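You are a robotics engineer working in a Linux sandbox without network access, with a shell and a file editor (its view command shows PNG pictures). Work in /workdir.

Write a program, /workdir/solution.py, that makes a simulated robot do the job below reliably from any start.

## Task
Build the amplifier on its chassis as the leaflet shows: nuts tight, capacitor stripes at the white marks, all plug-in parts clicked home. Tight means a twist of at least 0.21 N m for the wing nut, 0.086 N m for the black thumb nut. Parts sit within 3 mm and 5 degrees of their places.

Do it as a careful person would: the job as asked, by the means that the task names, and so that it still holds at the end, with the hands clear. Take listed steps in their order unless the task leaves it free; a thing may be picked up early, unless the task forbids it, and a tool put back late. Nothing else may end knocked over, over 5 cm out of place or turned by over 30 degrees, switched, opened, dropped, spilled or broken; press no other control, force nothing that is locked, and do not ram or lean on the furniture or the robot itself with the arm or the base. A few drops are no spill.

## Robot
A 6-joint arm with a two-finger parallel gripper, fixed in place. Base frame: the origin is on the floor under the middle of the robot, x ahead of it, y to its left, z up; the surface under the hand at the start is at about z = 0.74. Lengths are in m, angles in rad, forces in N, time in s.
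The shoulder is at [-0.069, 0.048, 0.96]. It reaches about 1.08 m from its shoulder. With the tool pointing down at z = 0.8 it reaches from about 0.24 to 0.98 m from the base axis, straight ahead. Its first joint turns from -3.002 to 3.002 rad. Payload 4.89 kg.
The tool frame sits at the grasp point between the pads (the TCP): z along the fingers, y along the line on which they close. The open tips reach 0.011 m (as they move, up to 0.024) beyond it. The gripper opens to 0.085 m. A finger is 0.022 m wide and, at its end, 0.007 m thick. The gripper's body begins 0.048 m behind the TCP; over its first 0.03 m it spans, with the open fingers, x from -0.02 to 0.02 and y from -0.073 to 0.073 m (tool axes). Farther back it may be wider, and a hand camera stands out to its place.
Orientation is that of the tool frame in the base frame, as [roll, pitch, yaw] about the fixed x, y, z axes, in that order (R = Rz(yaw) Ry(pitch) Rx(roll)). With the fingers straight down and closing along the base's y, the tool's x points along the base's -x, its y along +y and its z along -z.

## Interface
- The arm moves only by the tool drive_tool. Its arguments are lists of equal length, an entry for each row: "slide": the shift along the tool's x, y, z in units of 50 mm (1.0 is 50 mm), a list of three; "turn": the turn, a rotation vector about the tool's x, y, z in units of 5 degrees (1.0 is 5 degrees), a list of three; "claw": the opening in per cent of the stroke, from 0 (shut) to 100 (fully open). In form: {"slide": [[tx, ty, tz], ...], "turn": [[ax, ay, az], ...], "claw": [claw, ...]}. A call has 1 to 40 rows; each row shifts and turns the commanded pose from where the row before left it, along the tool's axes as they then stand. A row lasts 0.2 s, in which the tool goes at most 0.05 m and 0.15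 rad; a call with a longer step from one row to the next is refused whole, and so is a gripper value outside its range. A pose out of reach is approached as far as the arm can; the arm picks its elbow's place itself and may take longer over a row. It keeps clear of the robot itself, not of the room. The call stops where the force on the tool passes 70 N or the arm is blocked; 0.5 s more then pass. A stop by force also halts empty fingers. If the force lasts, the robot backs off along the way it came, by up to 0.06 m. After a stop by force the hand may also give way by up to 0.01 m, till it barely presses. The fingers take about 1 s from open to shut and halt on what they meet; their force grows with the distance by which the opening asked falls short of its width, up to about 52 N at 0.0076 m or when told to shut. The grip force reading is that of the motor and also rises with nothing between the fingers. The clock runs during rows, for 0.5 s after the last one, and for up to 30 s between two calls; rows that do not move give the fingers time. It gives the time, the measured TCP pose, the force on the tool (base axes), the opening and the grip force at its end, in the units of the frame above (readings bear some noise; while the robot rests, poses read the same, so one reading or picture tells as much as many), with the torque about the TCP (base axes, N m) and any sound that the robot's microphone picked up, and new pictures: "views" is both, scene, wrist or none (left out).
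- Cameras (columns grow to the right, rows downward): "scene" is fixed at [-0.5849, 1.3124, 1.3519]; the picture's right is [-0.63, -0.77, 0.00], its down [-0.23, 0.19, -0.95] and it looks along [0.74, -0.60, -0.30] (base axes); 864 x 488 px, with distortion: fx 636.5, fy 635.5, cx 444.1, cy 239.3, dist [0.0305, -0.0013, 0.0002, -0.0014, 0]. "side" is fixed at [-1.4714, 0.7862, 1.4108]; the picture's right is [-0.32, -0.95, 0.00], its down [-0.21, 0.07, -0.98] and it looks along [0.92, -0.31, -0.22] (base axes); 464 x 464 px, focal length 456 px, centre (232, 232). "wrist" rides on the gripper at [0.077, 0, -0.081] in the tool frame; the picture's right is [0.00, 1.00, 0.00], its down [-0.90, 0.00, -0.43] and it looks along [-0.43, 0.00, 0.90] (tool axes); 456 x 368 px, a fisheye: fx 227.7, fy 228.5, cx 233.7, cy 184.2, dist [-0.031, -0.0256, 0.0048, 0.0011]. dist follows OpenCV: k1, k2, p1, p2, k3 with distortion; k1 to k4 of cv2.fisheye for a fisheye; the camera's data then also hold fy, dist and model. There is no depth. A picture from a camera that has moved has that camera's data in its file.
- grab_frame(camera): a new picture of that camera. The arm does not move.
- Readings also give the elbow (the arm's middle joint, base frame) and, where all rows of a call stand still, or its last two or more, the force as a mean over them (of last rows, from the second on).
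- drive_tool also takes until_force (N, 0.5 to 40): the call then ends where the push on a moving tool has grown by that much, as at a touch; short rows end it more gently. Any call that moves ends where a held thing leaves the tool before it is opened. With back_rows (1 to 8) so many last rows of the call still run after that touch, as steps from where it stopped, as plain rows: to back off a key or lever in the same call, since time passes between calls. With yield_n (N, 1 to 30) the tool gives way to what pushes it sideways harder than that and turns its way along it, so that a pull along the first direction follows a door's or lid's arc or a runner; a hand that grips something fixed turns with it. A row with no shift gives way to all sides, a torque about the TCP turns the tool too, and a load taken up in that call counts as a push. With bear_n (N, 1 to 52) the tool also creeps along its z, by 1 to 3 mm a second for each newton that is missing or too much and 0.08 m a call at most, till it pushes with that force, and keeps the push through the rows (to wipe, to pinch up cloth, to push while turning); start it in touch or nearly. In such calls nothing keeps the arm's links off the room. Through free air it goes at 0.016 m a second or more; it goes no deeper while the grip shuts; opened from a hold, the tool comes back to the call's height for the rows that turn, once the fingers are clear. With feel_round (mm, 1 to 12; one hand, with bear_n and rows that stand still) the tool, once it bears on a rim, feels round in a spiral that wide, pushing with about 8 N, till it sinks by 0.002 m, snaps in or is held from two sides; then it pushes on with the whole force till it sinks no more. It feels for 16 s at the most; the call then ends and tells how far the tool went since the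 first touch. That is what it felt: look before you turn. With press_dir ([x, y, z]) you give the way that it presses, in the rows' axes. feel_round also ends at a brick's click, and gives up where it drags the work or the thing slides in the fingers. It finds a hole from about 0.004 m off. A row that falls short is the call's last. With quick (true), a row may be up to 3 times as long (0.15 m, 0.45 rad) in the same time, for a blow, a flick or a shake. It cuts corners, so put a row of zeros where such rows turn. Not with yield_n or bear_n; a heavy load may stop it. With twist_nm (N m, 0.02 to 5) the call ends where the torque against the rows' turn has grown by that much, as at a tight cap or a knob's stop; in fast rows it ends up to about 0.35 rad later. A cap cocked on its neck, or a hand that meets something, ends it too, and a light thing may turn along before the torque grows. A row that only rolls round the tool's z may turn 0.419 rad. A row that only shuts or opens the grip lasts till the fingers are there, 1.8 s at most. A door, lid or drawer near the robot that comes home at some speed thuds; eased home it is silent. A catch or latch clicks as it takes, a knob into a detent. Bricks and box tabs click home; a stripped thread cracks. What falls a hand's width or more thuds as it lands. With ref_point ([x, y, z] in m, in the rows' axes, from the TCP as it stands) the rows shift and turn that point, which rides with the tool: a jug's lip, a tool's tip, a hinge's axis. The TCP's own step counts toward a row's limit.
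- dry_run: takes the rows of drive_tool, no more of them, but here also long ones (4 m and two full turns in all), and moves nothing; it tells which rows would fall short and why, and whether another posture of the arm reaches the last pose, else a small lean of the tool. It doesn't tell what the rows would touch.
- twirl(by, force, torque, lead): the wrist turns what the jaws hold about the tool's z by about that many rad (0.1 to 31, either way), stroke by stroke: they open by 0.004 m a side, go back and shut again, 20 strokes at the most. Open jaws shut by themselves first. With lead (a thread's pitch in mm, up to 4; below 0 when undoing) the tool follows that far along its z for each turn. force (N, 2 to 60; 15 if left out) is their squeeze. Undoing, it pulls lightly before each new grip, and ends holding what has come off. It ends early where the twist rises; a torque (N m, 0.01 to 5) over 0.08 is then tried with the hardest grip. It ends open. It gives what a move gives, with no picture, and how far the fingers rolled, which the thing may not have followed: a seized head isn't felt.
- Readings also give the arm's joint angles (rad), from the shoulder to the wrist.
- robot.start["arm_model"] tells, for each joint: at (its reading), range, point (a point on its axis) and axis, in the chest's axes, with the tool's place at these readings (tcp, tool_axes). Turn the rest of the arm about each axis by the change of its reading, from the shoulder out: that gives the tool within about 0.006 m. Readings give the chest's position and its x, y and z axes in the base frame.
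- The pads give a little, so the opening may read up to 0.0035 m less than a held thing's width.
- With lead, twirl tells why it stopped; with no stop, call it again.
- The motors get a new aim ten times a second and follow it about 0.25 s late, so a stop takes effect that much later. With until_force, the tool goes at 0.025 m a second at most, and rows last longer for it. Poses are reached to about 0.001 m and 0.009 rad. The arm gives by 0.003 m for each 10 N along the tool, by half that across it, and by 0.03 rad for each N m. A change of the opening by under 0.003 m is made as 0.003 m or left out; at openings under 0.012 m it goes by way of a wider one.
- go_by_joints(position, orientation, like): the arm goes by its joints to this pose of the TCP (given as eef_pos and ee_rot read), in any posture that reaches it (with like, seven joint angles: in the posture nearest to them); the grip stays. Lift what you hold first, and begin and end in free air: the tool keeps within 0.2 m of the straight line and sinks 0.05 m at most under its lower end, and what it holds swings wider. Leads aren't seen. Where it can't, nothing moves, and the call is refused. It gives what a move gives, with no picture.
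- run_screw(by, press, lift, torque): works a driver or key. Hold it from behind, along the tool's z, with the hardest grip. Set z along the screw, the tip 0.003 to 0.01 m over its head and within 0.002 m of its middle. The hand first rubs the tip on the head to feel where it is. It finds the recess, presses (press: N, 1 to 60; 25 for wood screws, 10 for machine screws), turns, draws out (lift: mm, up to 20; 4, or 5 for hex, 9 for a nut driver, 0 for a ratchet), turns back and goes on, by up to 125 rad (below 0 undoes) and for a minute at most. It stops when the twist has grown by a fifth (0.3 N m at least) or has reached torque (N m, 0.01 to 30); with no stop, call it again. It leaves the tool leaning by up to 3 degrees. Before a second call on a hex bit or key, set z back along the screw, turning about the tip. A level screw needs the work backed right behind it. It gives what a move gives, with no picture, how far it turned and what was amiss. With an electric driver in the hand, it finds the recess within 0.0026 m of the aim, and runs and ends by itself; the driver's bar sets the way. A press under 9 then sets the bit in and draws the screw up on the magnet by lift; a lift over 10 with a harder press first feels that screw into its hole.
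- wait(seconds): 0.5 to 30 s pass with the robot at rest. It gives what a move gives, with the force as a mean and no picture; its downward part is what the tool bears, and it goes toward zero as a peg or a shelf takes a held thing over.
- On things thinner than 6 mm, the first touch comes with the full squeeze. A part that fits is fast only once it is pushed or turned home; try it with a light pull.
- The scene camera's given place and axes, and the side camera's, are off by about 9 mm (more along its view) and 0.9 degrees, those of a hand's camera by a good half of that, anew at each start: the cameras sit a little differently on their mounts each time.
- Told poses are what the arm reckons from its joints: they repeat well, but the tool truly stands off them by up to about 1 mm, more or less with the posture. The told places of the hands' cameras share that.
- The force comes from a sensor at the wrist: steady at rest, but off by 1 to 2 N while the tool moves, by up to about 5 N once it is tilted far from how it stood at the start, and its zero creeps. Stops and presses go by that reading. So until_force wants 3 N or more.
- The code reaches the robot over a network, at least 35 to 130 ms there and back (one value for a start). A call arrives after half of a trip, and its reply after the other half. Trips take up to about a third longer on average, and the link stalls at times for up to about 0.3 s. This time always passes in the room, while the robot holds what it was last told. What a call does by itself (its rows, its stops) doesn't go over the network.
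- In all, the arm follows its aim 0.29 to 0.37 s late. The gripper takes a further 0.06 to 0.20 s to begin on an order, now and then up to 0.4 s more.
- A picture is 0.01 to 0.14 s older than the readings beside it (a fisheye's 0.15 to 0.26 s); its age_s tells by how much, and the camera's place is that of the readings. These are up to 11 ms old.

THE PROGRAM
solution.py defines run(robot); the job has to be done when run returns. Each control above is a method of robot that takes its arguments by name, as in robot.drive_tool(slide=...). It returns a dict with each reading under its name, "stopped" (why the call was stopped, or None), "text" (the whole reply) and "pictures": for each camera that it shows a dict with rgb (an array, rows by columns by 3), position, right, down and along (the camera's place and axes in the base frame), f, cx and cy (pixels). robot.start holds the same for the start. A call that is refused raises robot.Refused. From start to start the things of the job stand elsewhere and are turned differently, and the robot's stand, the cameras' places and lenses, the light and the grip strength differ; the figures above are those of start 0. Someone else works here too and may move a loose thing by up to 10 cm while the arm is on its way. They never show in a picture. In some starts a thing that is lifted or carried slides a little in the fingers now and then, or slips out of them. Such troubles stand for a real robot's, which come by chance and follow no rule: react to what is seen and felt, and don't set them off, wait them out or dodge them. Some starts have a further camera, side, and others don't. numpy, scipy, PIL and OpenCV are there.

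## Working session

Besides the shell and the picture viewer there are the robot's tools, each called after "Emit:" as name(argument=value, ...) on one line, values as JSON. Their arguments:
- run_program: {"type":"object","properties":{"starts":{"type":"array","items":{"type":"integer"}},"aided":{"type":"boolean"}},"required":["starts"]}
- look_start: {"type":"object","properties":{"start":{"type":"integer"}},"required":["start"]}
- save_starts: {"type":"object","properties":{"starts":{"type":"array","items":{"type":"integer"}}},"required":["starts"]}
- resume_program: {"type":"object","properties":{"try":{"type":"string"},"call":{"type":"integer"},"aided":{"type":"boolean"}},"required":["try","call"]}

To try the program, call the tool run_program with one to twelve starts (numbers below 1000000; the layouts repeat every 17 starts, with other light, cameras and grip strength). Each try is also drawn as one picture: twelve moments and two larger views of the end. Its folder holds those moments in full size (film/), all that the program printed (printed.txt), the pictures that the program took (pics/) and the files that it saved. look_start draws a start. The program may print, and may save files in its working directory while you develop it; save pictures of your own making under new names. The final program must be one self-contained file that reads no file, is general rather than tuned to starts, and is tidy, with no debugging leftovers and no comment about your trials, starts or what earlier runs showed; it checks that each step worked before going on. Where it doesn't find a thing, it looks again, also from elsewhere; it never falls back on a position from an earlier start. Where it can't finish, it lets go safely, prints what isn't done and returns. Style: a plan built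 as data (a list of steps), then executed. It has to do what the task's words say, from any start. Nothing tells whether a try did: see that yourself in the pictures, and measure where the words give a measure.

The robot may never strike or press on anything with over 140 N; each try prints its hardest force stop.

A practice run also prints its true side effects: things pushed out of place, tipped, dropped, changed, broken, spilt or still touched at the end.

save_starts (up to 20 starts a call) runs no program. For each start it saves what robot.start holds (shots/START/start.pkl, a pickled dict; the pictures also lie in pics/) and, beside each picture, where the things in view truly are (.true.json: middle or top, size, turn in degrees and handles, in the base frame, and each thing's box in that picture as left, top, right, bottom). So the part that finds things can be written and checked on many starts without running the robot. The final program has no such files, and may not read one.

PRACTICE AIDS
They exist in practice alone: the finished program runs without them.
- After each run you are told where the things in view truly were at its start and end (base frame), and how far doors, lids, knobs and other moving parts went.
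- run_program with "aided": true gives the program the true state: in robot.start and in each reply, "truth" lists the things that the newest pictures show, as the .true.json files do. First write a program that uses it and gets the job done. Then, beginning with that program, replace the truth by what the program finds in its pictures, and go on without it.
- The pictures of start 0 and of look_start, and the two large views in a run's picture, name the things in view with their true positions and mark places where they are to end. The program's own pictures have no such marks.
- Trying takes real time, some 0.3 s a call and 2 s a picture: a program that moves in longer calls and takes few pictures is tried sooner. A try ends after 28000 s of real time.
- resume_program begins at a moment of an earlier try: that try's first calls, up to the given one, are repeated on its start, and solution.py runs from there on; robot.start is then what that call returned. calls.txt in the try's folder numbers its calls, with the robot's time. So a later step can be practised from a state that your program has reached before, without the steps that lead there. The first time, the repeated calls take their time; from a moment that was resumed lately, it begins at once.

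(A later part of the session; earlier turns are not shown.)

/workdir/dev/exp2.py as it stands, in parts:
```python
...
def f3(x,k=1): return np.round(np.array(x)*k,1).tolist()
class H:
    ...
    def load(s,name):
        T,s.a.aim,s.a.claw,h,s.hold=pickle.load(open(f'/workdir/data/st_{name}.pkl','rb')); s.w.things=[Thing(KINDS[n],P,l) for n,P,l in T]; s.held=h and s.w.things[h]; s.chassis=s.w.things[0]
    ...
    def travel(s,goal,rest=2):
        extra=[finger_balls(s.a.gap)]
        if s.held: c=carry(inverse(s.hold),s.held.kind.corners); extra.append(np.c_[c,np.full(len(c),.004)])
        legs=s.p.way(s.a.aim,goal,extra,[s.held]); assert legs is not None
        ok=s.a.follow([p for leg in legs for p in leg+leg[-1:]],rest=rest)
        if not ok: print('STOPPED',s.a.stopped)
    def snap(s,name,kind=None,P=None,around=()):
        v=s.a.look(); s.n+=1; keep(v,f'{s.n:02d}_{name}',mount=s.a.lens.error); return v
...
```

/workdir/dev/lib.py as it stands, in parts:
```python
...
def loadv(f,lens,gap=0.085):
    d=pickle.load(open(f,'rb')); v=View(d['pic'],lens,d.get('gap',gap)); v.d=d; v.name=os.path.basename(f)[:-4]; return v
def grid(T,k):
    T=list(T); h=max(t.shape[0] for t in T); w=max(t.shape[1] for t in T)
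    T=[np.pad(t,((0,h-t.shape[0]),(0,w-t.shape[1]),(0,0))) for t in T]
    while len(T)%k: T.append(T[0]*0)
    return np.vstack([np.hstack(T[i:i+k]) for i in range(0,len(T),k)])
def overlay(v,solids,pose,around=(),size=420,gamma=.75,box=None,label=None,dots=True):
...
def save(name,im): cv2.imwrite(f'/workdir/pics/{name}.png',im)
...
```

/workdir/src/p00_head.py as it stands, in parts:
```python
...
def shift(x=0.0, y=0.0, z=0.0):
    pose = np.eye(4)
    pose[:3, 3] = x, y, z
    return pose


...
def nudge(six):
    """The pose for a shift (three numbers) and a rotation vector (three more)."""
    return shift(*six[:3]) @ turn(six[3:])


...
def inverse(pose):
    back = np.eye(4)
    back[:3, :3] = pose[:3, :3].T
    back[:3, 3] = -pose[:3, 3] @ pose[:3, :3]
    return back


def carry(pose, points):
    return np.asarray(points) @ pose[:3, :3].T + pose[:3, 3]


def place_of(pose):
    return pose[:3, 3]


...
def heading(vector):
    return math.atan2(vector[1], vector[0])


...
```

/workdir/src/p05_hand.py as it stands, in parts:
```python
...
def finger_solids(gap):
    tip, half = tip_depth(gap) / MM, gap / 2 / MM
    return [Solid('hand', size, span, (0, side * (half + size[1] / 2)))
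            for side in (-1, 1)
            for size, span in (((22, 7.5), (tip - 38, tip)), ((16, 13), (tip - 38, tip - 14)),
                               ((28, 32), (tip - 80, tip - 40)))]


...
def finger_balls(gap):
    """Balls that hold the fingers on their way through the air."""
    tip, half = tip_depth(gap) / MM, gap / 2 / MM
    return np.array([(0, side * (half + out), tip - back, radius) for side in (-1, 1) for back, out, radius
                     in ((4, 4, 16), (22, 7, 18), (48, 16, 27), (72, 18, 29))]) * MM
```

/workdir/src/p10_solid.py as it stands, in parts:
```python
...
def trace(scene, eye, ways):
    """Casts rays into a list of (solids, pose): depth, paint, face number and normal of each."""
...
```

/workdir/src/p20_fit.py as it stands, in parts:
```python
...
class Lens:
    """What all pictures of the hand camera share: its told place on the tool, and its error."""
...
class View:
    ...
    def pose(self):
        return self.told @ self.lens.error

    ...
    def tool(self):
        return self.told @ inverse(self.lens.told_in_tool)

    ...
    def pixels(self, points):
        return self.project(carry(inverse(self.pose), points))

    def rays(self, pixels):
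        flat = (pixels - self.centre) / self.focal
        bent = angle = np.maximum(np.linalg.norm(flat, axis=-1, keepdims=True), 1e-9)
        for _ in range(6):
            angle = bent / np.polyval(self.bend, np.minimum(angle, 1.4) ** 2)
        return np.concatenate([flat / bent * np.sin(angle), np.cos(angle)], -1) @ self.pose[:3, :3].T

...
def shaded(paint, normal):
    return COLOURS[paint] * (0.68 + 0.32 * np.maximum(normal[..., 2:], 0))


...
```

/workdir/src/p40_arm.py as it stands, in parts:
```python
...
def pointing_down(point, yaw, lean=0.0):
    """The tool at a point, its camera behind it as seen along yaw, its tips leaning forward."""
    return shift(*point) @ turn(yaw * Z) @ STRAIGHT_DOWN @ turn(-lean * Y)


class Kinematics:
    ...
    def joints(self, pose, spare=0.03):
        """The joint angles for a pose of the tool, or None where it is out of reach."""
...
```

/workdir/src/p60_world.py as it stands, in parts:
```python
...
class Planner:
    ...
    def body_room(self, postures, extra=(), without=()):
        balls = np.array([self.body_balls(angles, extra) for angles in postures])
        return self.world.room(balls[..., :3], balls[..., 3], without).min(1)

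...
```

Emit:
resume_program(try="027_start3", call=1074)

```text
start 3: the program ran to its end; ended at 2258 s after 300 calls; force stops 0; side effects: none; picture: runs/029_start3/film.png
truly, at the start (base frame, m): rubber pad middle [0.489, 0.307, 0.762], turned -111.0 degrees; ring transformer middle [0.647, 0.182, 0.755], turned -93.0 degrees; clamp disc middle [0.57, 0.276, 0.762], turned -111.0 degrees; green main board middle [0.736, -0.478, 0.753], turned 89.0 degrees; wing nut middle [0.484, 0.179, 0.746], turned 107.0 degrees; black thumb nut middle [0.315, 0.367, 0.748], turned -108.0 degrees; black thumb nut middle [0.392, 0.389, 0.748], turned 93.0 degrees; white ceramic fuse middle [0.346, -0.523, 0.753], turned -51.0 degrees; white ceramic fuse middle [0.371, -0.503, 0.753], turned -51.0 degrees; yellow fuse cover middle [0.616, -0.277, 0.749], turned 13.0 degrees; blue relay middle [0.356, 0.182, 0.746], turned 15.0 degrees; striped capacitor middle [0.424, -0.391, 0.752], turned 122.0 degrees; striped capacitor middle [0.717, -0.24, 0.752], turned 43.0 degrees; red amplifier card middle [0.4, -0.124, 0.747], turned -25.0 degrees; red amplifier card middle [0.384, -0.205, 0.747], turned -110.0 degrees; blue control board middle [0.565, -0.468, 0.755], turned -77.0 degrees
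truly, at the end (base frame, m): rubber pad middle [0.54, 0.068, 0.75], turned -136.0 degrees; ring transformer middle [0.54, 0.068, 0.767], turned -120.0 degrees; clamp disc middle [0.541, 0.068, 0.784], turned -135.0 degrees; green main board middle [0.541, -0.097, 0.773], turned -90.0 degrees; wing nut middle [0.54, 0.068, 0.794], turned 65.0 degrees; black thumb nut middle [0.48, -0.193, 0.772], turned 63.0 degrees; black thumb nut middle [0.601, 0.0, 0.772], turned 142.0 degrees; yellow fuse cover middle [0.511, -0.031, 0.772], turned 0.0 degrees; blue relay middle [0.569, -0.031, 0.776], turned -90.0 degrees; striped capacitor middle [0.582, -0.082, 0.782], turned -90.0 degrees; striped capacitor middle [0.501, -0.082, 0.782], turned -85.0 degrees; red amplifier card middle [0.565, -0.116, 0.775], turned -147.0 degrees; red amplifier card middle [0.572, -0.16, 0.779], turned 90.0 degrees; blue control board middle [0.507, -0.143, 0.778], turned -90.0 degrees; grey ribbed knob middle [0.507, -0.148, 0.792], turned -7.0 degrees; grey ribbed knob middle [0.507, -0.123, 0.792], turned 112.0 degrees
 0.1:16(-1,2) 0.1:19(-1,3) 0.2:23(-4,2) 0.1:26(-4,3) 0.1:29(-3,1) 0.3:33(-3,1) 0.3:37(-4,2) 0.3:40(-4,2) 0.3:44(-4,3) 
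  in hand [-0.2, 0.2, -0.2] [0.0, -1.0, 0.0] 0.32
state cards clock 1954.5
control board scores [47.1, 45.7, 46.1] hover d [0.0, -0.0, -0.0] lean 0 gap 0.0127 F [0.4, 0.5, -0.0] [0.4, 0.6, 0.0] closing moved [0.1, 0.6, -0.1]
  in hand [-0.1, -0.2, 0.5] [0.0, -0.1, 0.1] 0.51
  base moved [0.9, -0.6, 0.0] 0.06
  probe 7.1:0 5.7:0 4.9:0 4.7:2 4.7:3 4.3:6(0,5) 4.1:9(-1,5) 4.0:12(-1,7) 0.6:8(-1,7)[[('heard', 'snap')]] 0.7:8(-1,7) 0.6:11(-4,7) 0.6:14(-5,7) 0.6:17(-5,8) 0.6:19(-6,8) 0.6:22(-6,9) 0.6:25(-7,9) 0.6:27(-7,9) 
state control clock 2010.1
grey knob scores [50.1, 43.8, 31.1] hover d [0.1, 0.0, -0.0] lean 0 gap 0.0151 F [0.2, 0.3, -0.2] [0.2, 0.2, 0.0] closing moved [-2.8, -0.4, -0.0]
  in hand [-2.6, 0.1, -0.1] [-0.0, -0.5, -0.0] 0.41
  base moved [-0.0, 0.1, 0.0] 0.34
  probe 12.5:0 11.6:-0 10.4:-0 9.6:-0 8.6:0 7.7:0 6.5:0 5.5:0 4.6:0 3.6:0 2.8:1 2.7:3 2.7:5 2.6:8(-2,2) 2.6:10 2.5:13(-2,2) 2.5:14(-3,2) 2.4:16(-3,2) 2.3:18(-3,1) 2.1:21(-3,1) 1.3:22(-4,1)[[('heard', 'snap')]] 1.3:24(-5,4) 1.3:27(-5,4) 1.2:30(-6,4) 1.1:32(-6,5) 1.0:35(-7,5) 0.5:37(-7,5) 0.5:37(-6,3) -0.9:38(-6,3) -1.5:39(-5,2) -2.6:39(-5,3) -3.8:39(-5,3) -4.6:39(-8,1) -6.2:37(-5,3) 
grey knob scores [49.0, 48.2, 20.6] hover d [0.4, 0.5, -0.0] lean 0 gap 0.0151 F [0.6, 0.0, 0.7] [0.7, 0.0, 0.8] closing moved [-0.2, 0.4, -0.0]
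  in hand [-0.2, 0.2, 0.0] [-0.0, -0.5, -0.0] 0.36
  base moved [0.4, -0.0, 0.0] 0.26
  probe 12.9:0 11.9:0 11.0:-0 9.8:-0 9.0:-0 7.8:-0 7.0:-0 6.0:-0 4.9:-0 3.9:-0 2.9:-1 2.7:2 2.6:5 2.5:7 2.5:10 2.5:10 2.5:13 2.4:16(-2,1) 2.4:18 2.3:21 2.3:23(-2,0) 2.2:26(-3,1) 1.2:27(-4,1)[[('heard', 'snap')]] 1.2:29(-4,1) 1.1:31(-4,1) 0.9:34(-4,2) 0.7:36(-5,2) 0.2:38(-5,2) -0.3:38(-5,2) -1.8:38(-5,2) -2.2:38(-6,3) -3.5:38(-6,3) -4.3:38(-6,3) -5.2:39(-7,3) 
orange knob scores [32.3, 25.8, -6.7] hover d [-0.2, -0.1, -0.0] lean 0 gap 0.0148 F [0.6, -0.1, 0.6] [0.6, -0.1, 0.8] closing moved [-2.2, 0.1, -0.0]
  in hand [-2.2, -0.1, -0.1] [-0.0, -0.7, 0.0] 0.0
  base moved [0.0, -0.3, 0.0] 0.37
  probe 13.3:0 12.1:0 11.4:-0 10.4:0 9.6:1 8.1:1 7.1:-0 6.3:0 5.4:0 3.9:0 3.4:-0 3.0:2 2.9:5 2.7:8 2.7:10 2.7:10 2.7:13 2.6:16 2.6:19 2.6:21(-2,-0) 2.5:24(-3,0) 2.5:26(-4,1) 1.4:27(-5,1)[[('heard', 'snap')]] 1.4:29(-4,1) 1.4:32(-5,2) 1.4:34(-5,2) 1.3:37(-6,2) 0.6:38(-6,2) -0.8:38(-5,2) -1.5:38(-5,2) -2.6:38(-5,2) -3.3:38(-5,2) -4.7:38(-5,2) -4.7:40(-5,2) 
state knobs clock 2258.3
```

```bash
cd /workdir; head -14 runs/029_start3/printed.txt | cut -c1-900; cd dev; cat > v3.py <<'E'
from lib import *
import glob
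r=sys.argv[1]; lens=Lens(); L=lambda n:loadv(glob.glob(f'/workdir/runs/{r}_start*/{n:02d}_*.pkl')[0],lens)
T=[]
for n in sys.argv[2:]:
    v=L(int(n)); im=v.raw[40:330,90:380,::-1]; im=cv2.resize(im,(380,380),interpolation=cv2.INTER_CUBIC); cv2.putText(im,v.name,(3,14),0,.5,(255,255,255),1); T.append(im)
save('a',grid(T,4))
E
python v3.py 029 4 5 6 10 11 12 17 19 20 21 30 32
```

```text
amplifier card scores [65.2, 34.9, 44.3] hover d [-0.2, 0.1, 0.0] lean 30 gap 0.038 F [1.4, 1.2, -0.9] [1.5, 1.2, -0.1] closing moved [0.0, -0.1, 0.2]
  in hand [0.0, 0.2, -0.8] [-0.3, -1.7, -0.1] 0.21
  base moved [-0.4, 0.8, 0.0] 0.12
  probe 10.0:-0 9.0:0 8.0:0 7.1:1 5.9:0 5.0:0 3.8:0 2.9:0 1.7:0 0.8:1 0.9:4 0.8:7 0.8:10 0.8:13 0.8:17 1.0:21 0.9:24 1.0:28 1.0:31 0.9:34 1.0:38 1.1:42(-2,1) 1.1:45(-2,1) 
  in hand [-1.9, -0.0, -0.5] [0.2, 0.8, 0.1] -0.1
amplifier card scores [34.4, 6.4, -29.6] hover d [-0.9, 0.4, 0.0] lean 30 gap 0.038 F [1.0, 1.2, 0.6] [1.0, 1.1, 3.0] closing moved [0.0, -0.5, -0.1]
  in hand [0.1, 0.4, -0.1] [-0.4, -1.0, -0.3] -0.1
  base moved [0.0, -0.1, 0.0] 0.25
  probe 10.2:0 8.9:0 7.9:0 6.6:-0 5.8:-0 4.8:-0 3.7:-0 2.6:-0 1.7:-1 0.6:-0 0.3:2 0.3:3 0.3:6 0.3:10 0.1:13(-1,2) 0.1:16(-1,2) 0.1:19(-1,3) 0.2:23(-4,2) 0.1:26(-4,3) 0.1:29(-3,1) 0.3:33(-3,1) 0.3:37(-4,2) 0.3:40(-4,2) 0.3:44(-4,3) 
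  in hand [-0.2, 0.2, -0.2] [0.0, -1.0, 0.0] 0.32
state cards clock 1954.5
control board scores [47.1, 45.7, 46.1] hover d [0.0, -0.0, -0.0] lean 0 gap 0.0127 F [0.4, 0.5, -0.0] [0.4, 0.6, 0.0] closing moved [0.1, 0.6, -0.1]
  in hand [-0.1, -0.2, 0.5] [0.0, -0.1, 0.1] 0.51
  base moved [0.9, -0.6, 0.0] 0.06
```

View /workdir/pics/a.png

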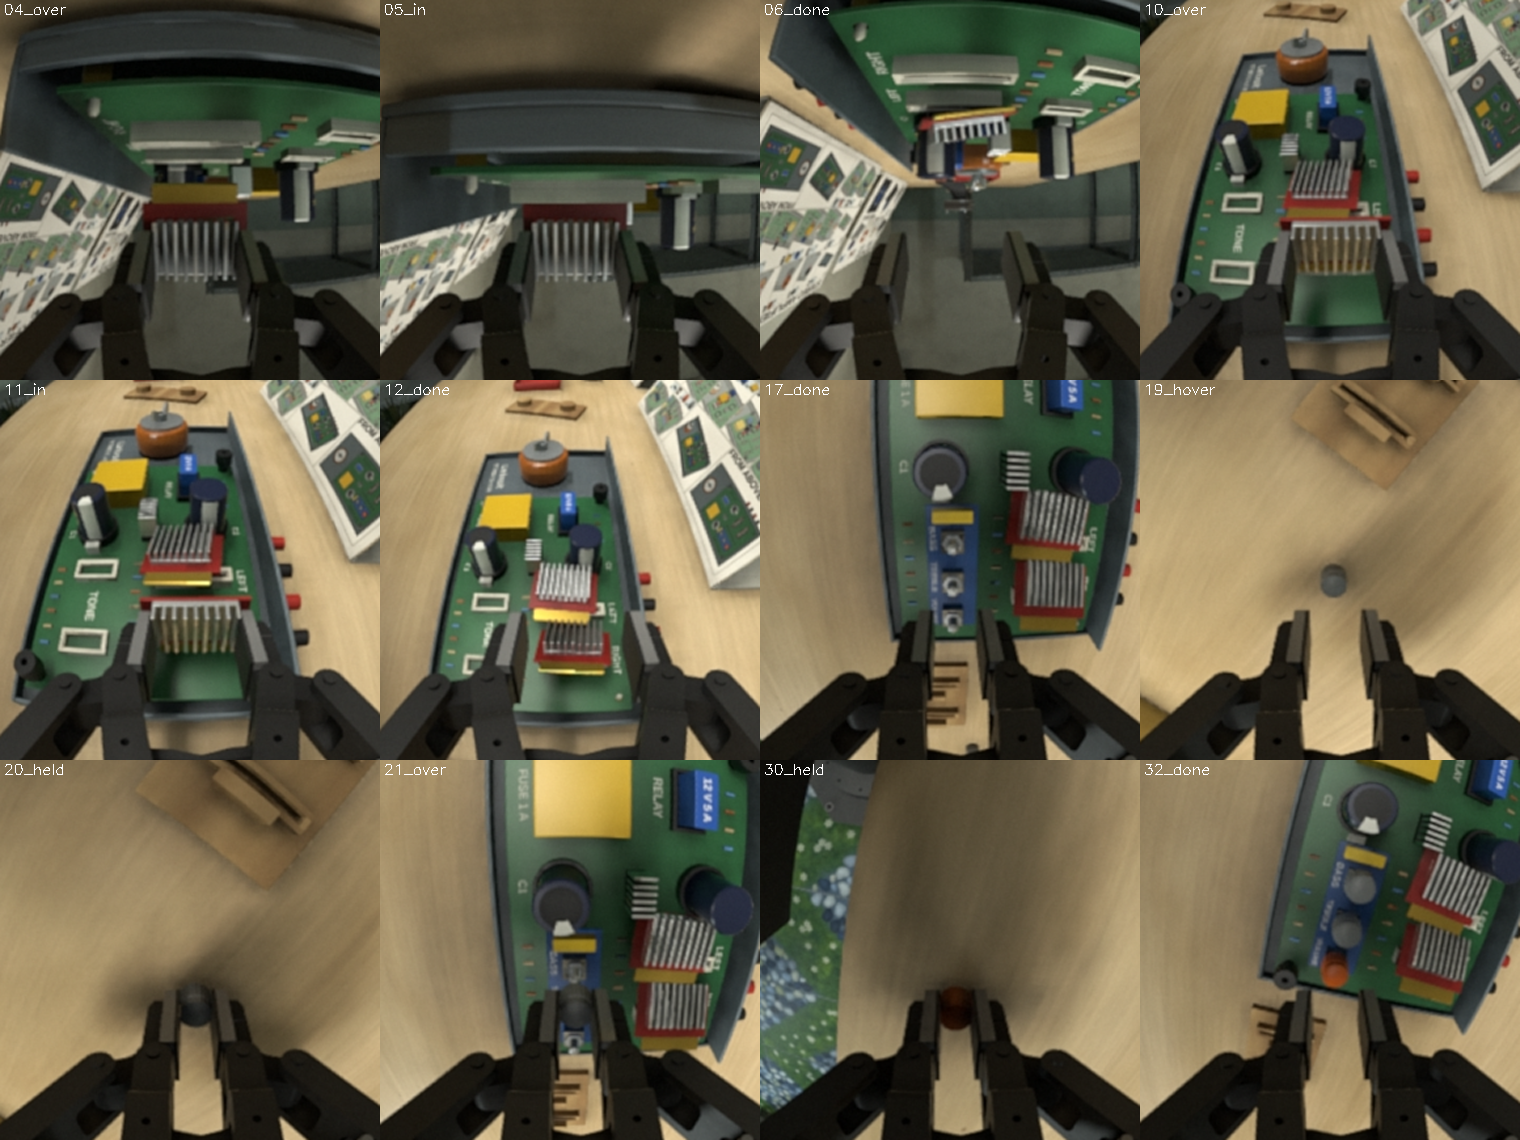

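```bash
cd /workdir; ls pics | head -50; cat dev/leaf.py | head -30; cd dev; cat > t.py <<'E'
from lib import *
import glob
lens=Lens(); L=lambda n:loadv(glob.glob(f'/workdir/runs/029_start3/{n:02d}_*.pkl')[0],lens)
lens.error=L(4).d['mount']; lens.told_in_tool=nudge(np.array([-.76,-.4,.24,0,0,0])*1e-3)@CAMERA_IN_TOOL
S=pickle.load(open('/workdir/data/st_cards.pkl','rb'))[0]; bd=[P for n,P,l in S if n=='main board'][0]; cards=[P for n,P,l in S if n=='amplifier card']
T=[]
for n,k in ((4,0),(5,0),(6,0),(10,1),(11,1),(12,1)):
    v=L(n); c=v.pixels(carry(cards[k],[0,0,.012])); 
    a=overlay(v,BOARD.solids,bd,size=520,box=(c,62))
    T.append(a)
save('a',grid(T,3))
E
python t.py
```

```text
a.png
b.png
c.png
leaf0.png
leaf1.png
leaf2.png
rel00.png
rel01.png
rel02.png
rel03.png
rel04.png
rel05.png
rel06.png
rel07.png
rel08.png
rel09.png
rel10.png
rel11.png
rel12.png
rel13.png
rel14.png
rel15.png
rel16.png
sc0.png
sc12.png
sc4.png
sc8.png
t.png
wr.png
import sys; sys.path.insert(0,'/workdir/dev')
from geo import *
o=np.array([0.432,0.903,0.74]); u=np.array([0.566,-0.825,0]); v=np.array([0.395,0.271,0.878])
for j,vv in enumerate([0.225,0.135,0.05]):
    T=[]
    for i in range(5):
        c=Cam(pickle.load(open(f'runs/003_start0/leaf{j}{i}.pkl','rb'))['pic'])
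        g=np.linspace(-.06,.06,600); X,Y=np.meshgrid(g,-g)
        P=o+u*(0.05+0.088*i+X)[...,None]+v*(vv+Y)[...,None]
        m=c.proj(P).astype(np.float32)
        T.append(cv2.remap(c.rgb[...,::-1].copy(),m[...,0],m[...,1],cv2.INTER_CUBIC))
    T.append(T[0]*0)
    cv2.imwrite(f'pics/leaf{j}.png',np.vstack([np.hstack(T[:3]),np.hstack(T[3:])]))
```

View /workdir/pics/a.png

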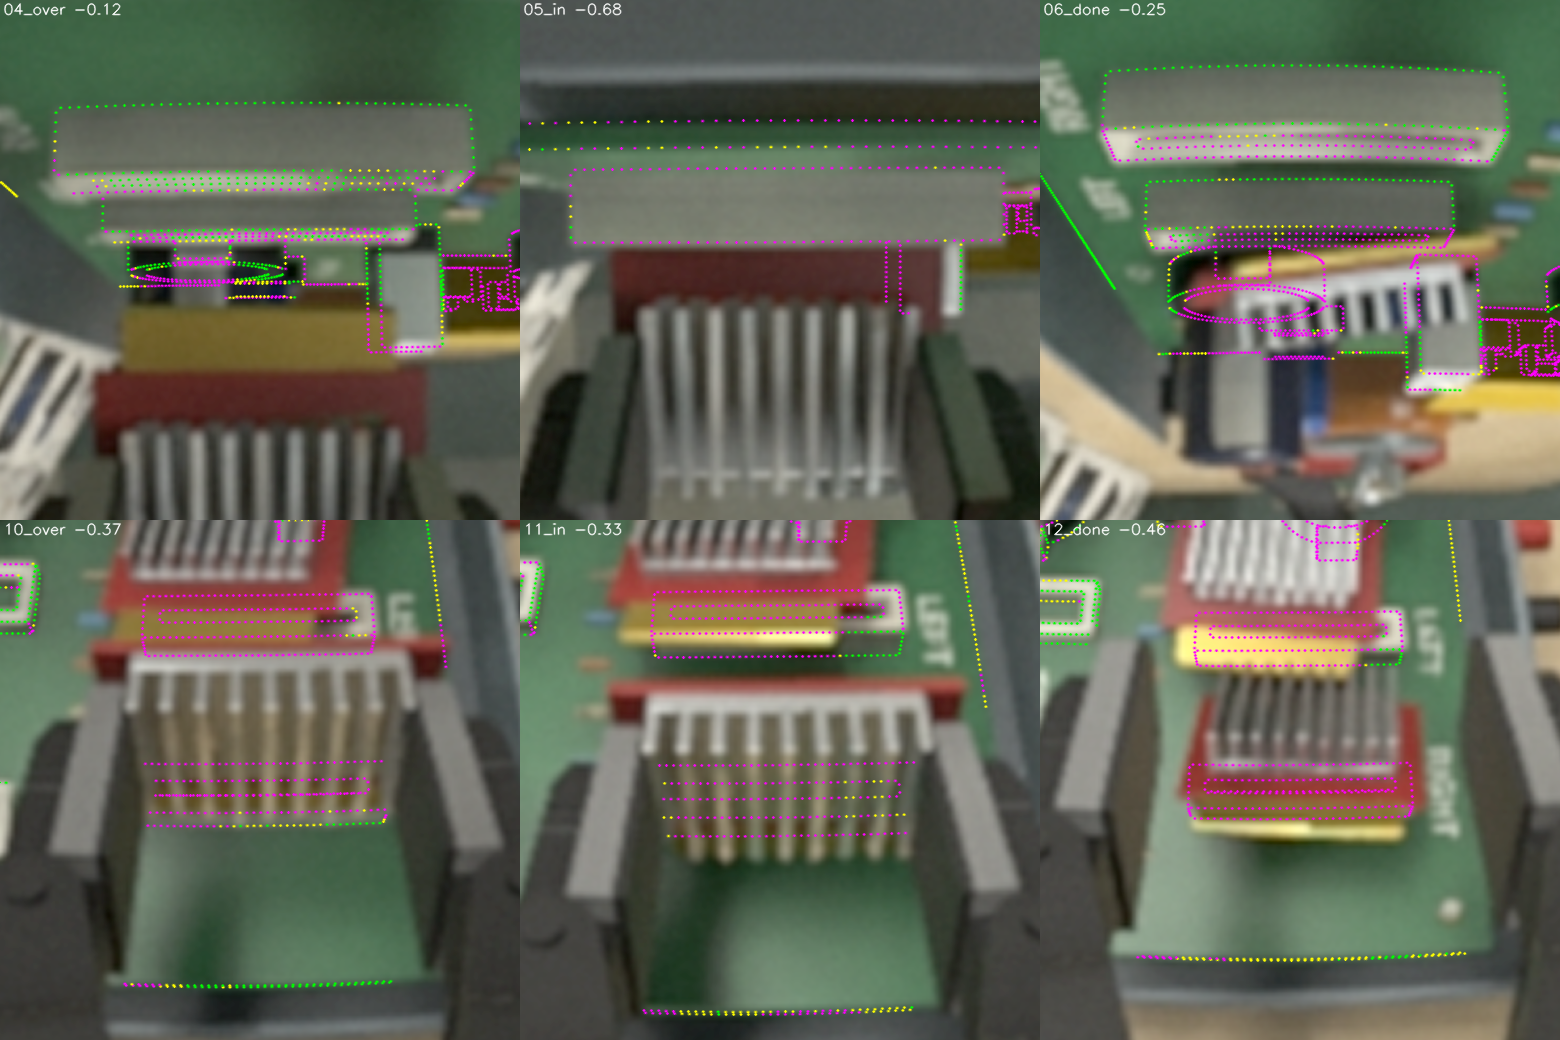

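View /workdir/pics/leaf2.png

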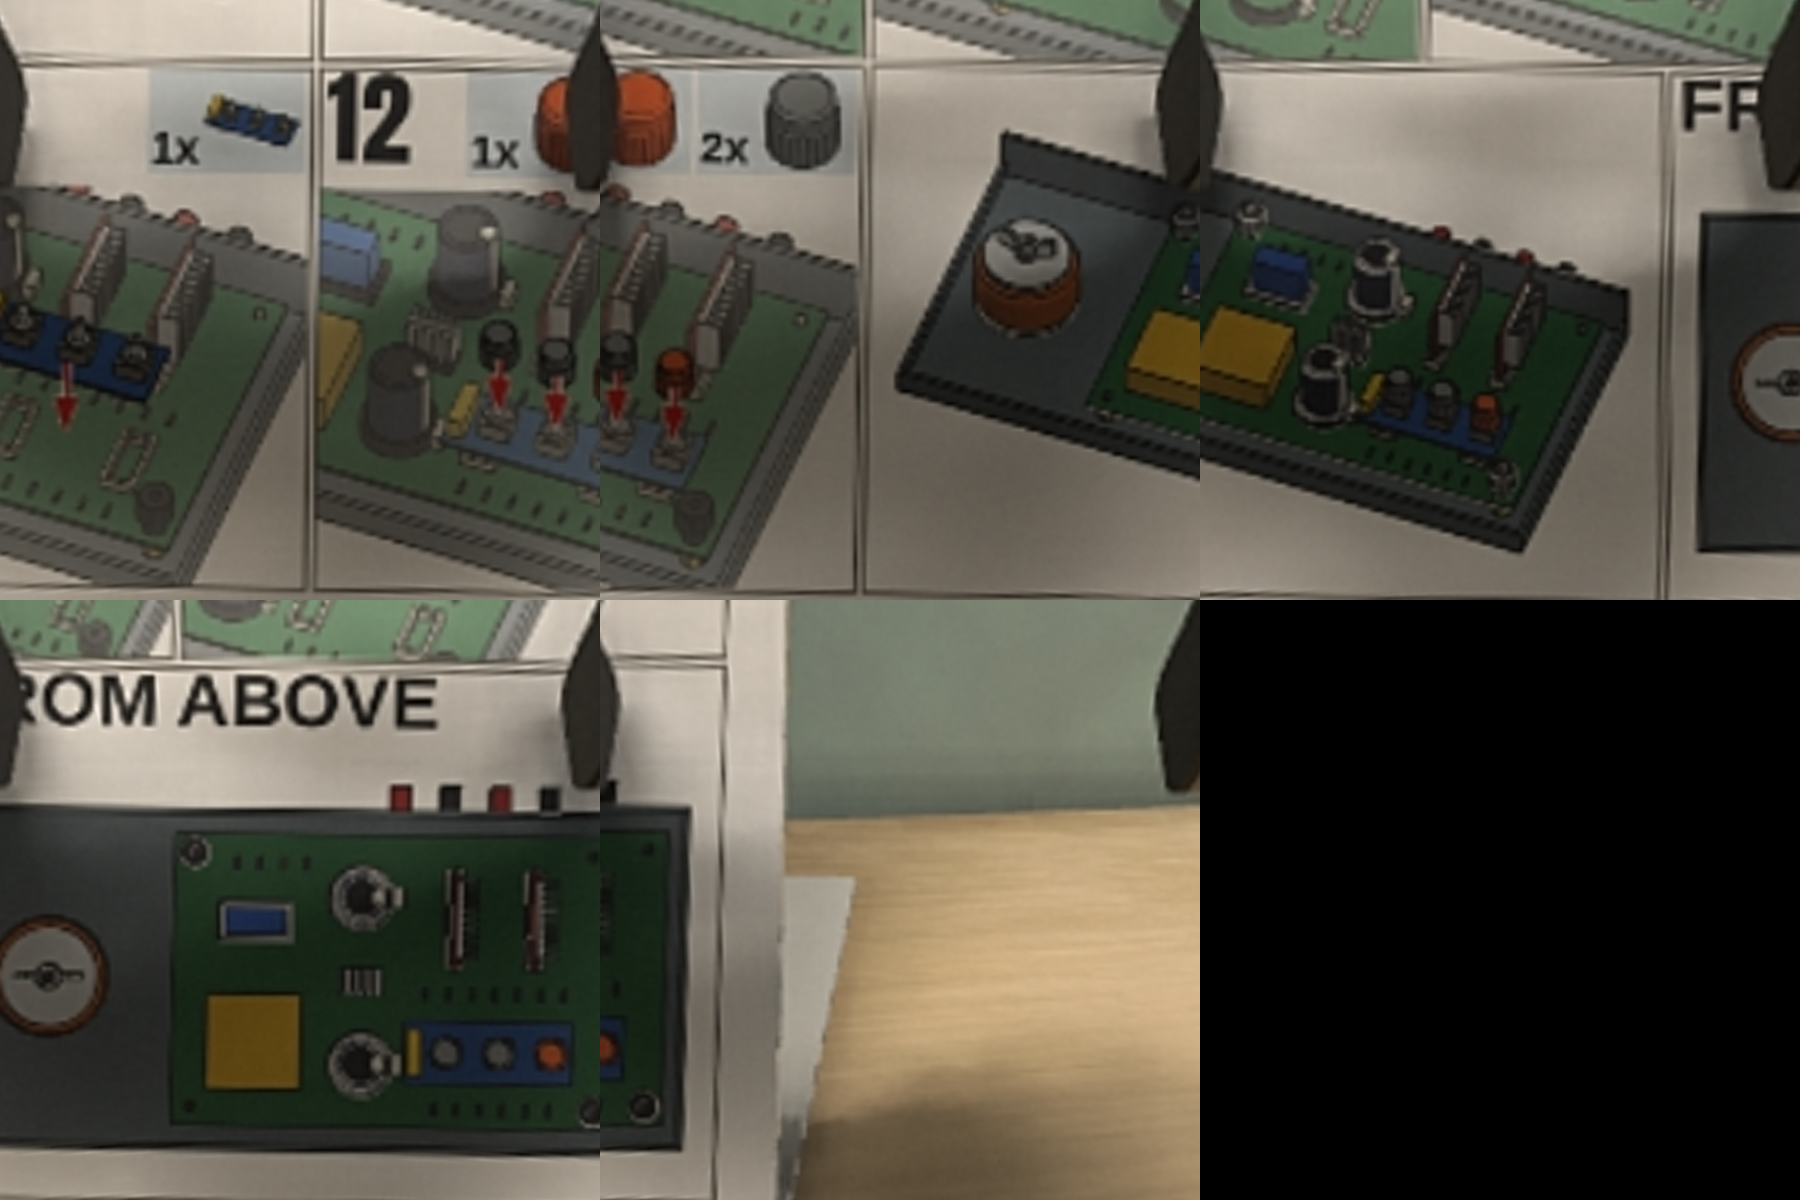

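View /workdir/pics/leaf1.png

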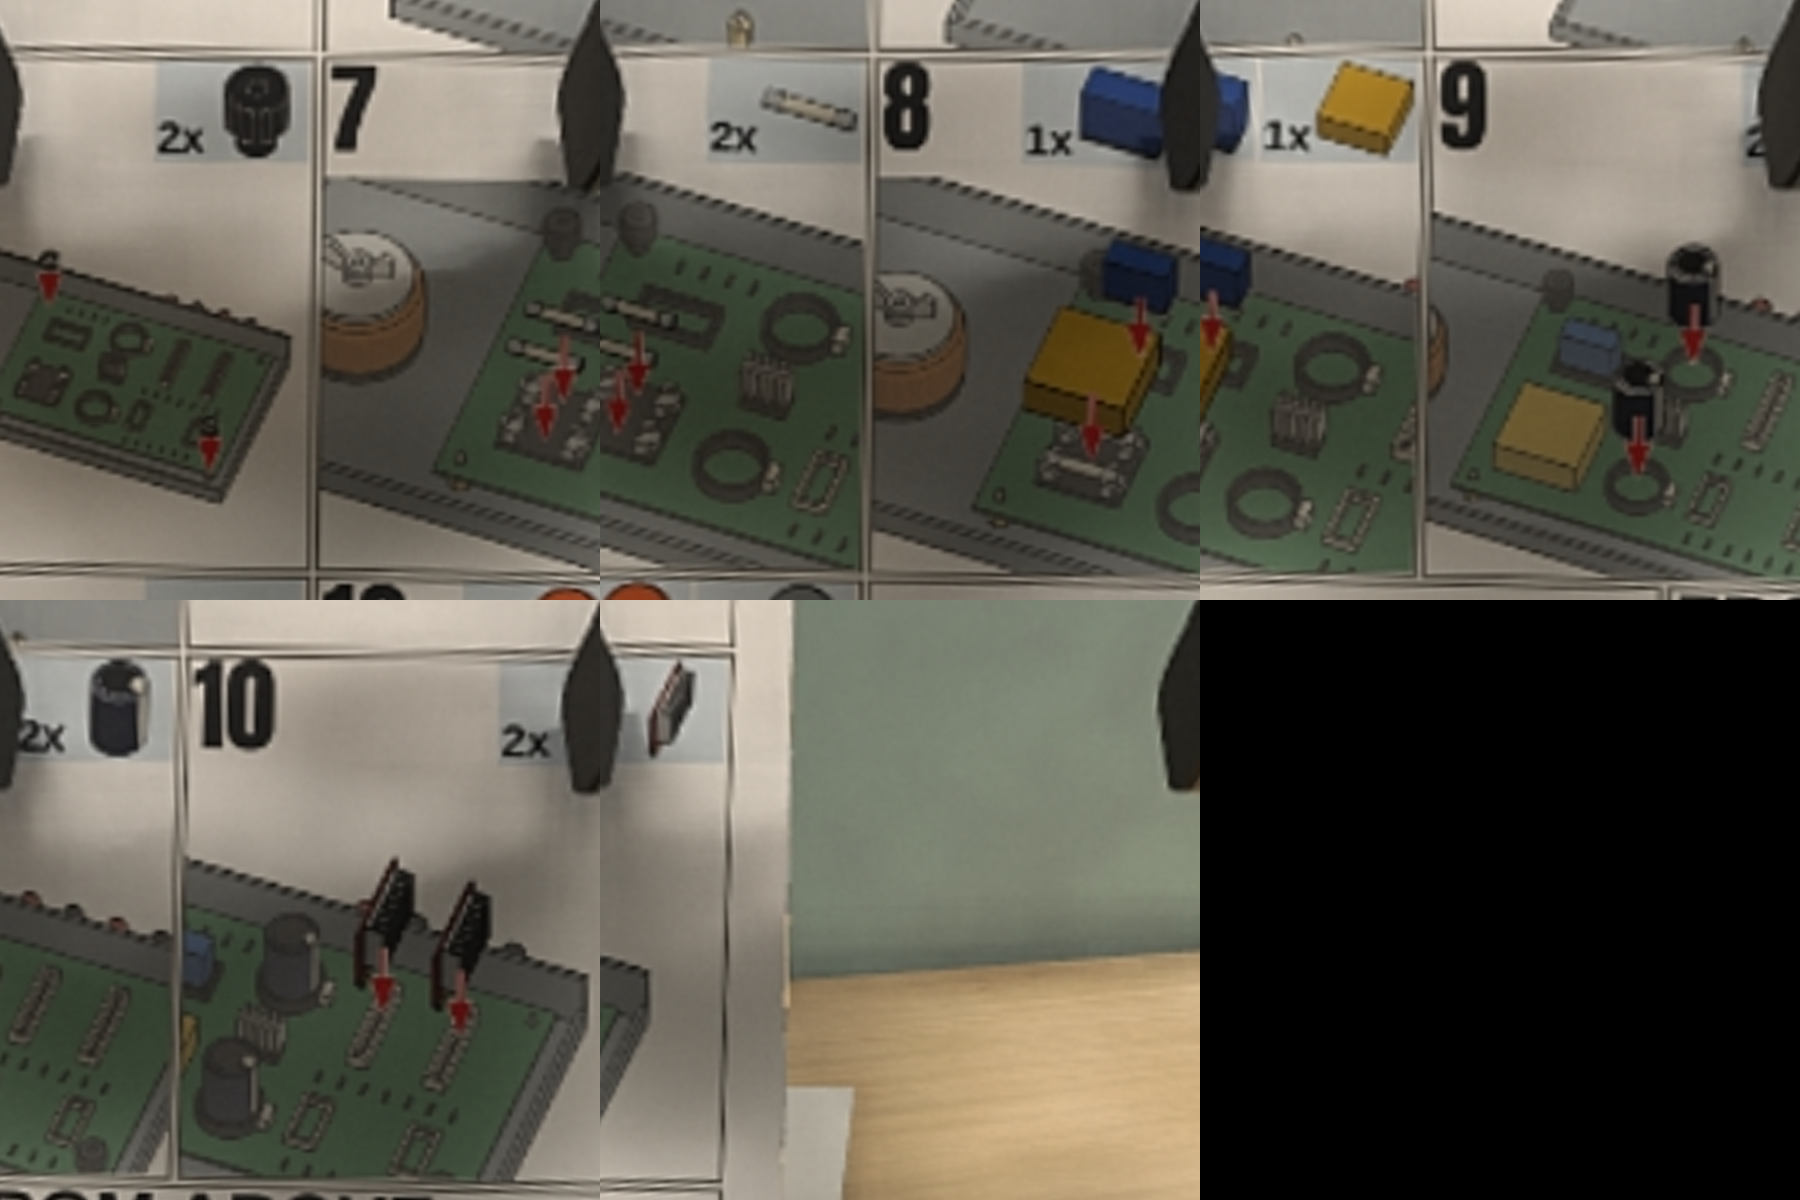

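```bash
cd /workdir/dev; python - <<'E'
from lib import *
import glob
F=[f'/workdir/runs/029_start3/{n}.png' for n in 'o03_held o04_inhand o05_inhand o09_held o10_inhand o11_inhand'.split()]
save('a',grid([cv2.imread(f) for f in F],3))
E
grep -n "grab_frame" ../runs/029_start3/calls.txt | tail -34 | head -14; ls ../runs/029_start3/film
```

```text
1033:1033 1749.2 s grab_frame
1038:1038 1758.1 s grab_frame
1076:1076 1816.6 s grab_frame
1078:1078 1819.5 s grab_frame
1084:1084 1825.6 s grab_frame
1089:1089 1836.5 s grab_frame
1115:1115 1873.8 s grab_frame
1120:1120 1879.4 s grab_frame
1122:1122 1887.0 s grab_frame
1124:1124 1893.3 s grab_frame
1130:1130 1899.6 s grab_frame
1135:1135 1910.3 s grab_frame
1162:1162 1948.9 s grab_frame
1167:1167 1954.5 s grab_frame
00_1810s.png
01_1810s.png
02_1909s.png
03_1909s.png
04_2010s.png
05_2010s.png
06_2117s.png
07_2117s.png
08_2228s.png
09_2228s.png
10_2258s.png
11_2258s.png
```

View /workdir/pics/a.png

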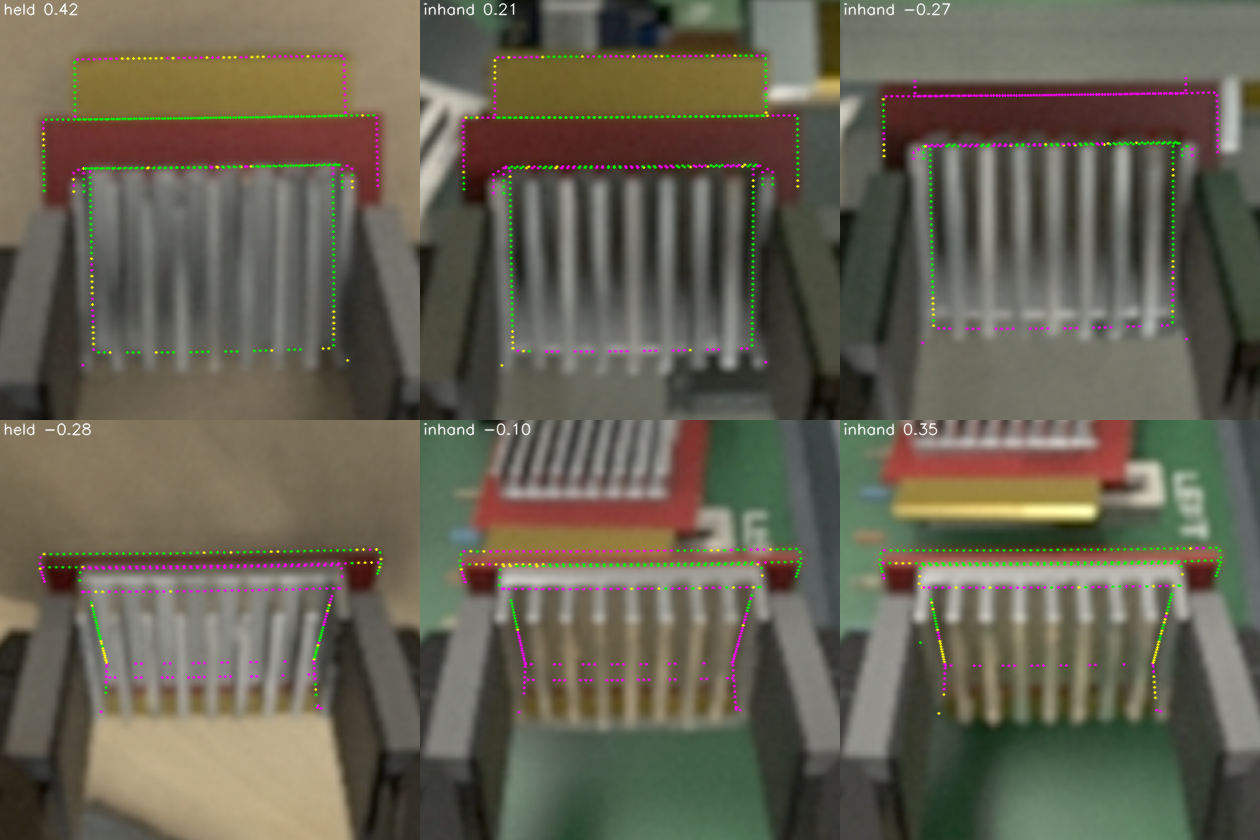

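```bash
cd /workdir/dev; cat >> lib.py <<'E'
def render(v,scene,c,h,size=420):
    k=2*h/size; px=c+k*(np.mgrid[:size,:size].T-size/2)
    _,paint,face,normal=trace([*scene,(finger_solids(v.gap),v.tool)],v.eye,v.rays(px.reshape(-1,2)))
    im=(shaded(paint,normal)*(.85+.15*normal[:,:1])).reshape(size,size,3)[...,::-1]
    real=cv2.remap(v.raw[...,::-1].copy(),px[...,0].astype('f'),px[...,1].astype('f'),cv2.INTER_CUBIC)
    g=lambda a:(255*(np.clip(a,0,255)/255.)**.75).astype(np.uint8)
    return g(real),g(im)
E
cat > t.py <<'E'
from lib import *
import glob
lens=Lens(); L=lambda n:loadv(glob.glob(f'/workdir/runs/029_start3/{n:02d}_*.pkl')[0],lens)
lens.error=L(4).d['mount']; lens.told_in_tool=nudge(np.array([-.76,-.4,.24,0,0,0])*1e-3)@CAMERA_IN_TOOL
st=pickle.load(open('/workdir/data/st_cards.pkl','rb')); S=st[0]; hold=st[4]; bd=[P for n,P,l in S if n=='main board'][0]; cards=[P for n,P,l in S if n=='amplifier card']
print(hold)
A=[];Bb=[]
for n in (9,10,11):
    v=L(n); P=v.tool@inverse(hold); c=v.pixels(carry(P,[0,0,.022])); print(inverse(bd)@P, carry(inverse(P),v.eye))
    a,b=render(v,[(BOARD.solids,bd),(CARD.solids,P)],c,62,520); A.append(a); Bb.append(b)
save('a',grid(A+Bb,3))
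E
python t.py
```

```text
[[-0.4686 -0.0035 -0.8834  0.0273]
 [-0.0046  1.     -0.0015 -0.    ]
 [ 0.8834  0.0034 -0.4686  0.0403]
 [ 0.      0.      0.      1.    ]]
[[ 0.0362 -0.3479  0.9368  0.0892]
 [-0.0109 -0.9375 -0.3478 -0.1486]
 [ 0.9993  0.0023 -0.0377 -0.017 ]
 [ 0.      0.      0.      1.    ]] [ 0.0678 -0.0028  0.1562]
[[ 0.9994  0.003  -0.0351  0.0694]
 [-0.0028  1.      0.0045  0.0312]
 [ 0.0351 -0.0044  0.9994  0.0221]
 [ 0.      0.      0.      1.    ]] [ 0.0678 -0.0028  0.1562]
[[ 0.9998  0.0038  0.0178  0.0688]
 [-0.0038  1.      0.0004  0.0308]
 [-0.0178 -0.0005  0.9998  0.0024]
 [ 0.      0.      0.      1.    ]] [ 0.0678 -0.0028  0.1562]
```

View /workdir/pics/a.png

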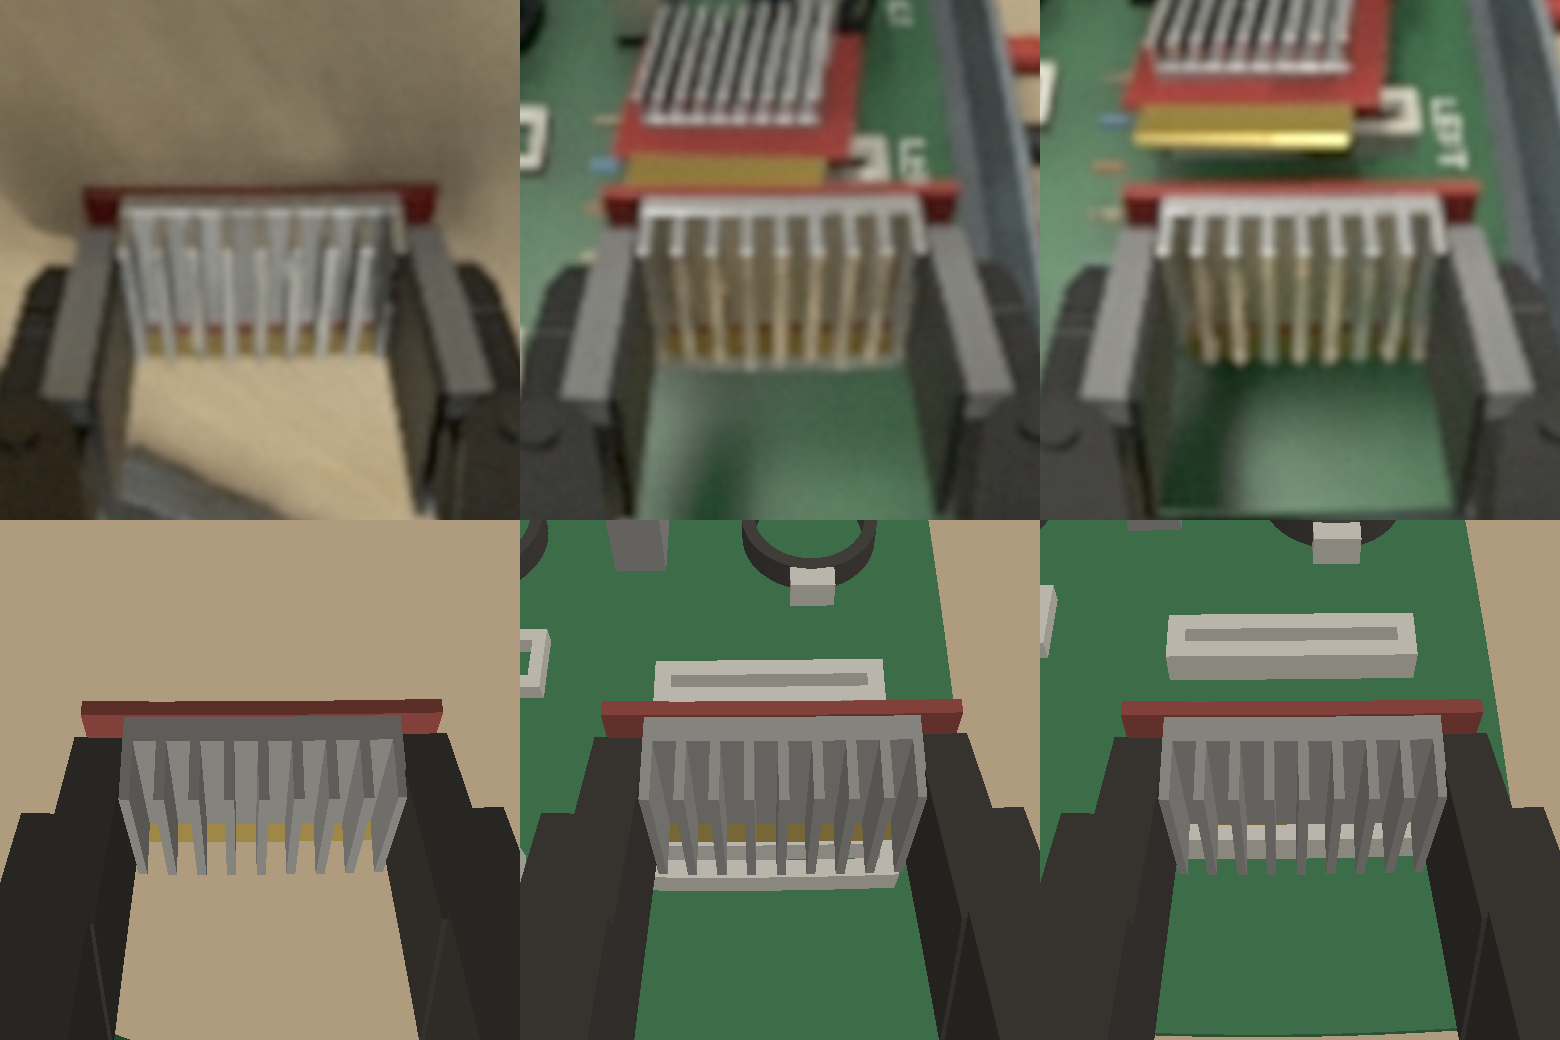

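```bash
cd /workdir; cat > solution.py <<'E'
import sys; sys.path.insert(0,'/workdir/dev')
from exp2 import *
def run(robot):
    h=H(robot,3); a=h.a; h.load('caps'); a.claw=100
    for t in [t for t in h.w.things if t.kind is CARD][::-1]:
      for yaw in np.arange(0,360,45)*DEG+heading(t.pose[:3,1]):
        for lean,d in ((-1.0,.135),(-.85,.135),(-.7,.14),(-.5,.15)):
            T=pointing_down([0,0,0],yaw,-lean); T=shift(*(t.middle-carry(T,place_of(CAMERA_IN_TOOL)+d*np.array([-.2,0,.98]))))@T
            for lean2 in (lean,):
                T=pointing_down([0,0,0],yaw,lean2); T=shift(*(t.middle-carry(T,place_of(CAMERA_IN_TOOL)+d*np.array([-.35,0,.937]))))@T
            q=a.kinematics.joints(T,.1)
            if q is not None and h.p.body_room([q],[finger_balls(.085)])[0]>.003 and h.p.way(a.aim,T,[finger_balls(.085)]) is not None:
                h.travel(T); v=h.snap('side'); print(h.n,round(yaw/DEG),lean,f3(carry(inverse(t.pose),v.eye),1e3)); break
E
```

```text
(no output)
```

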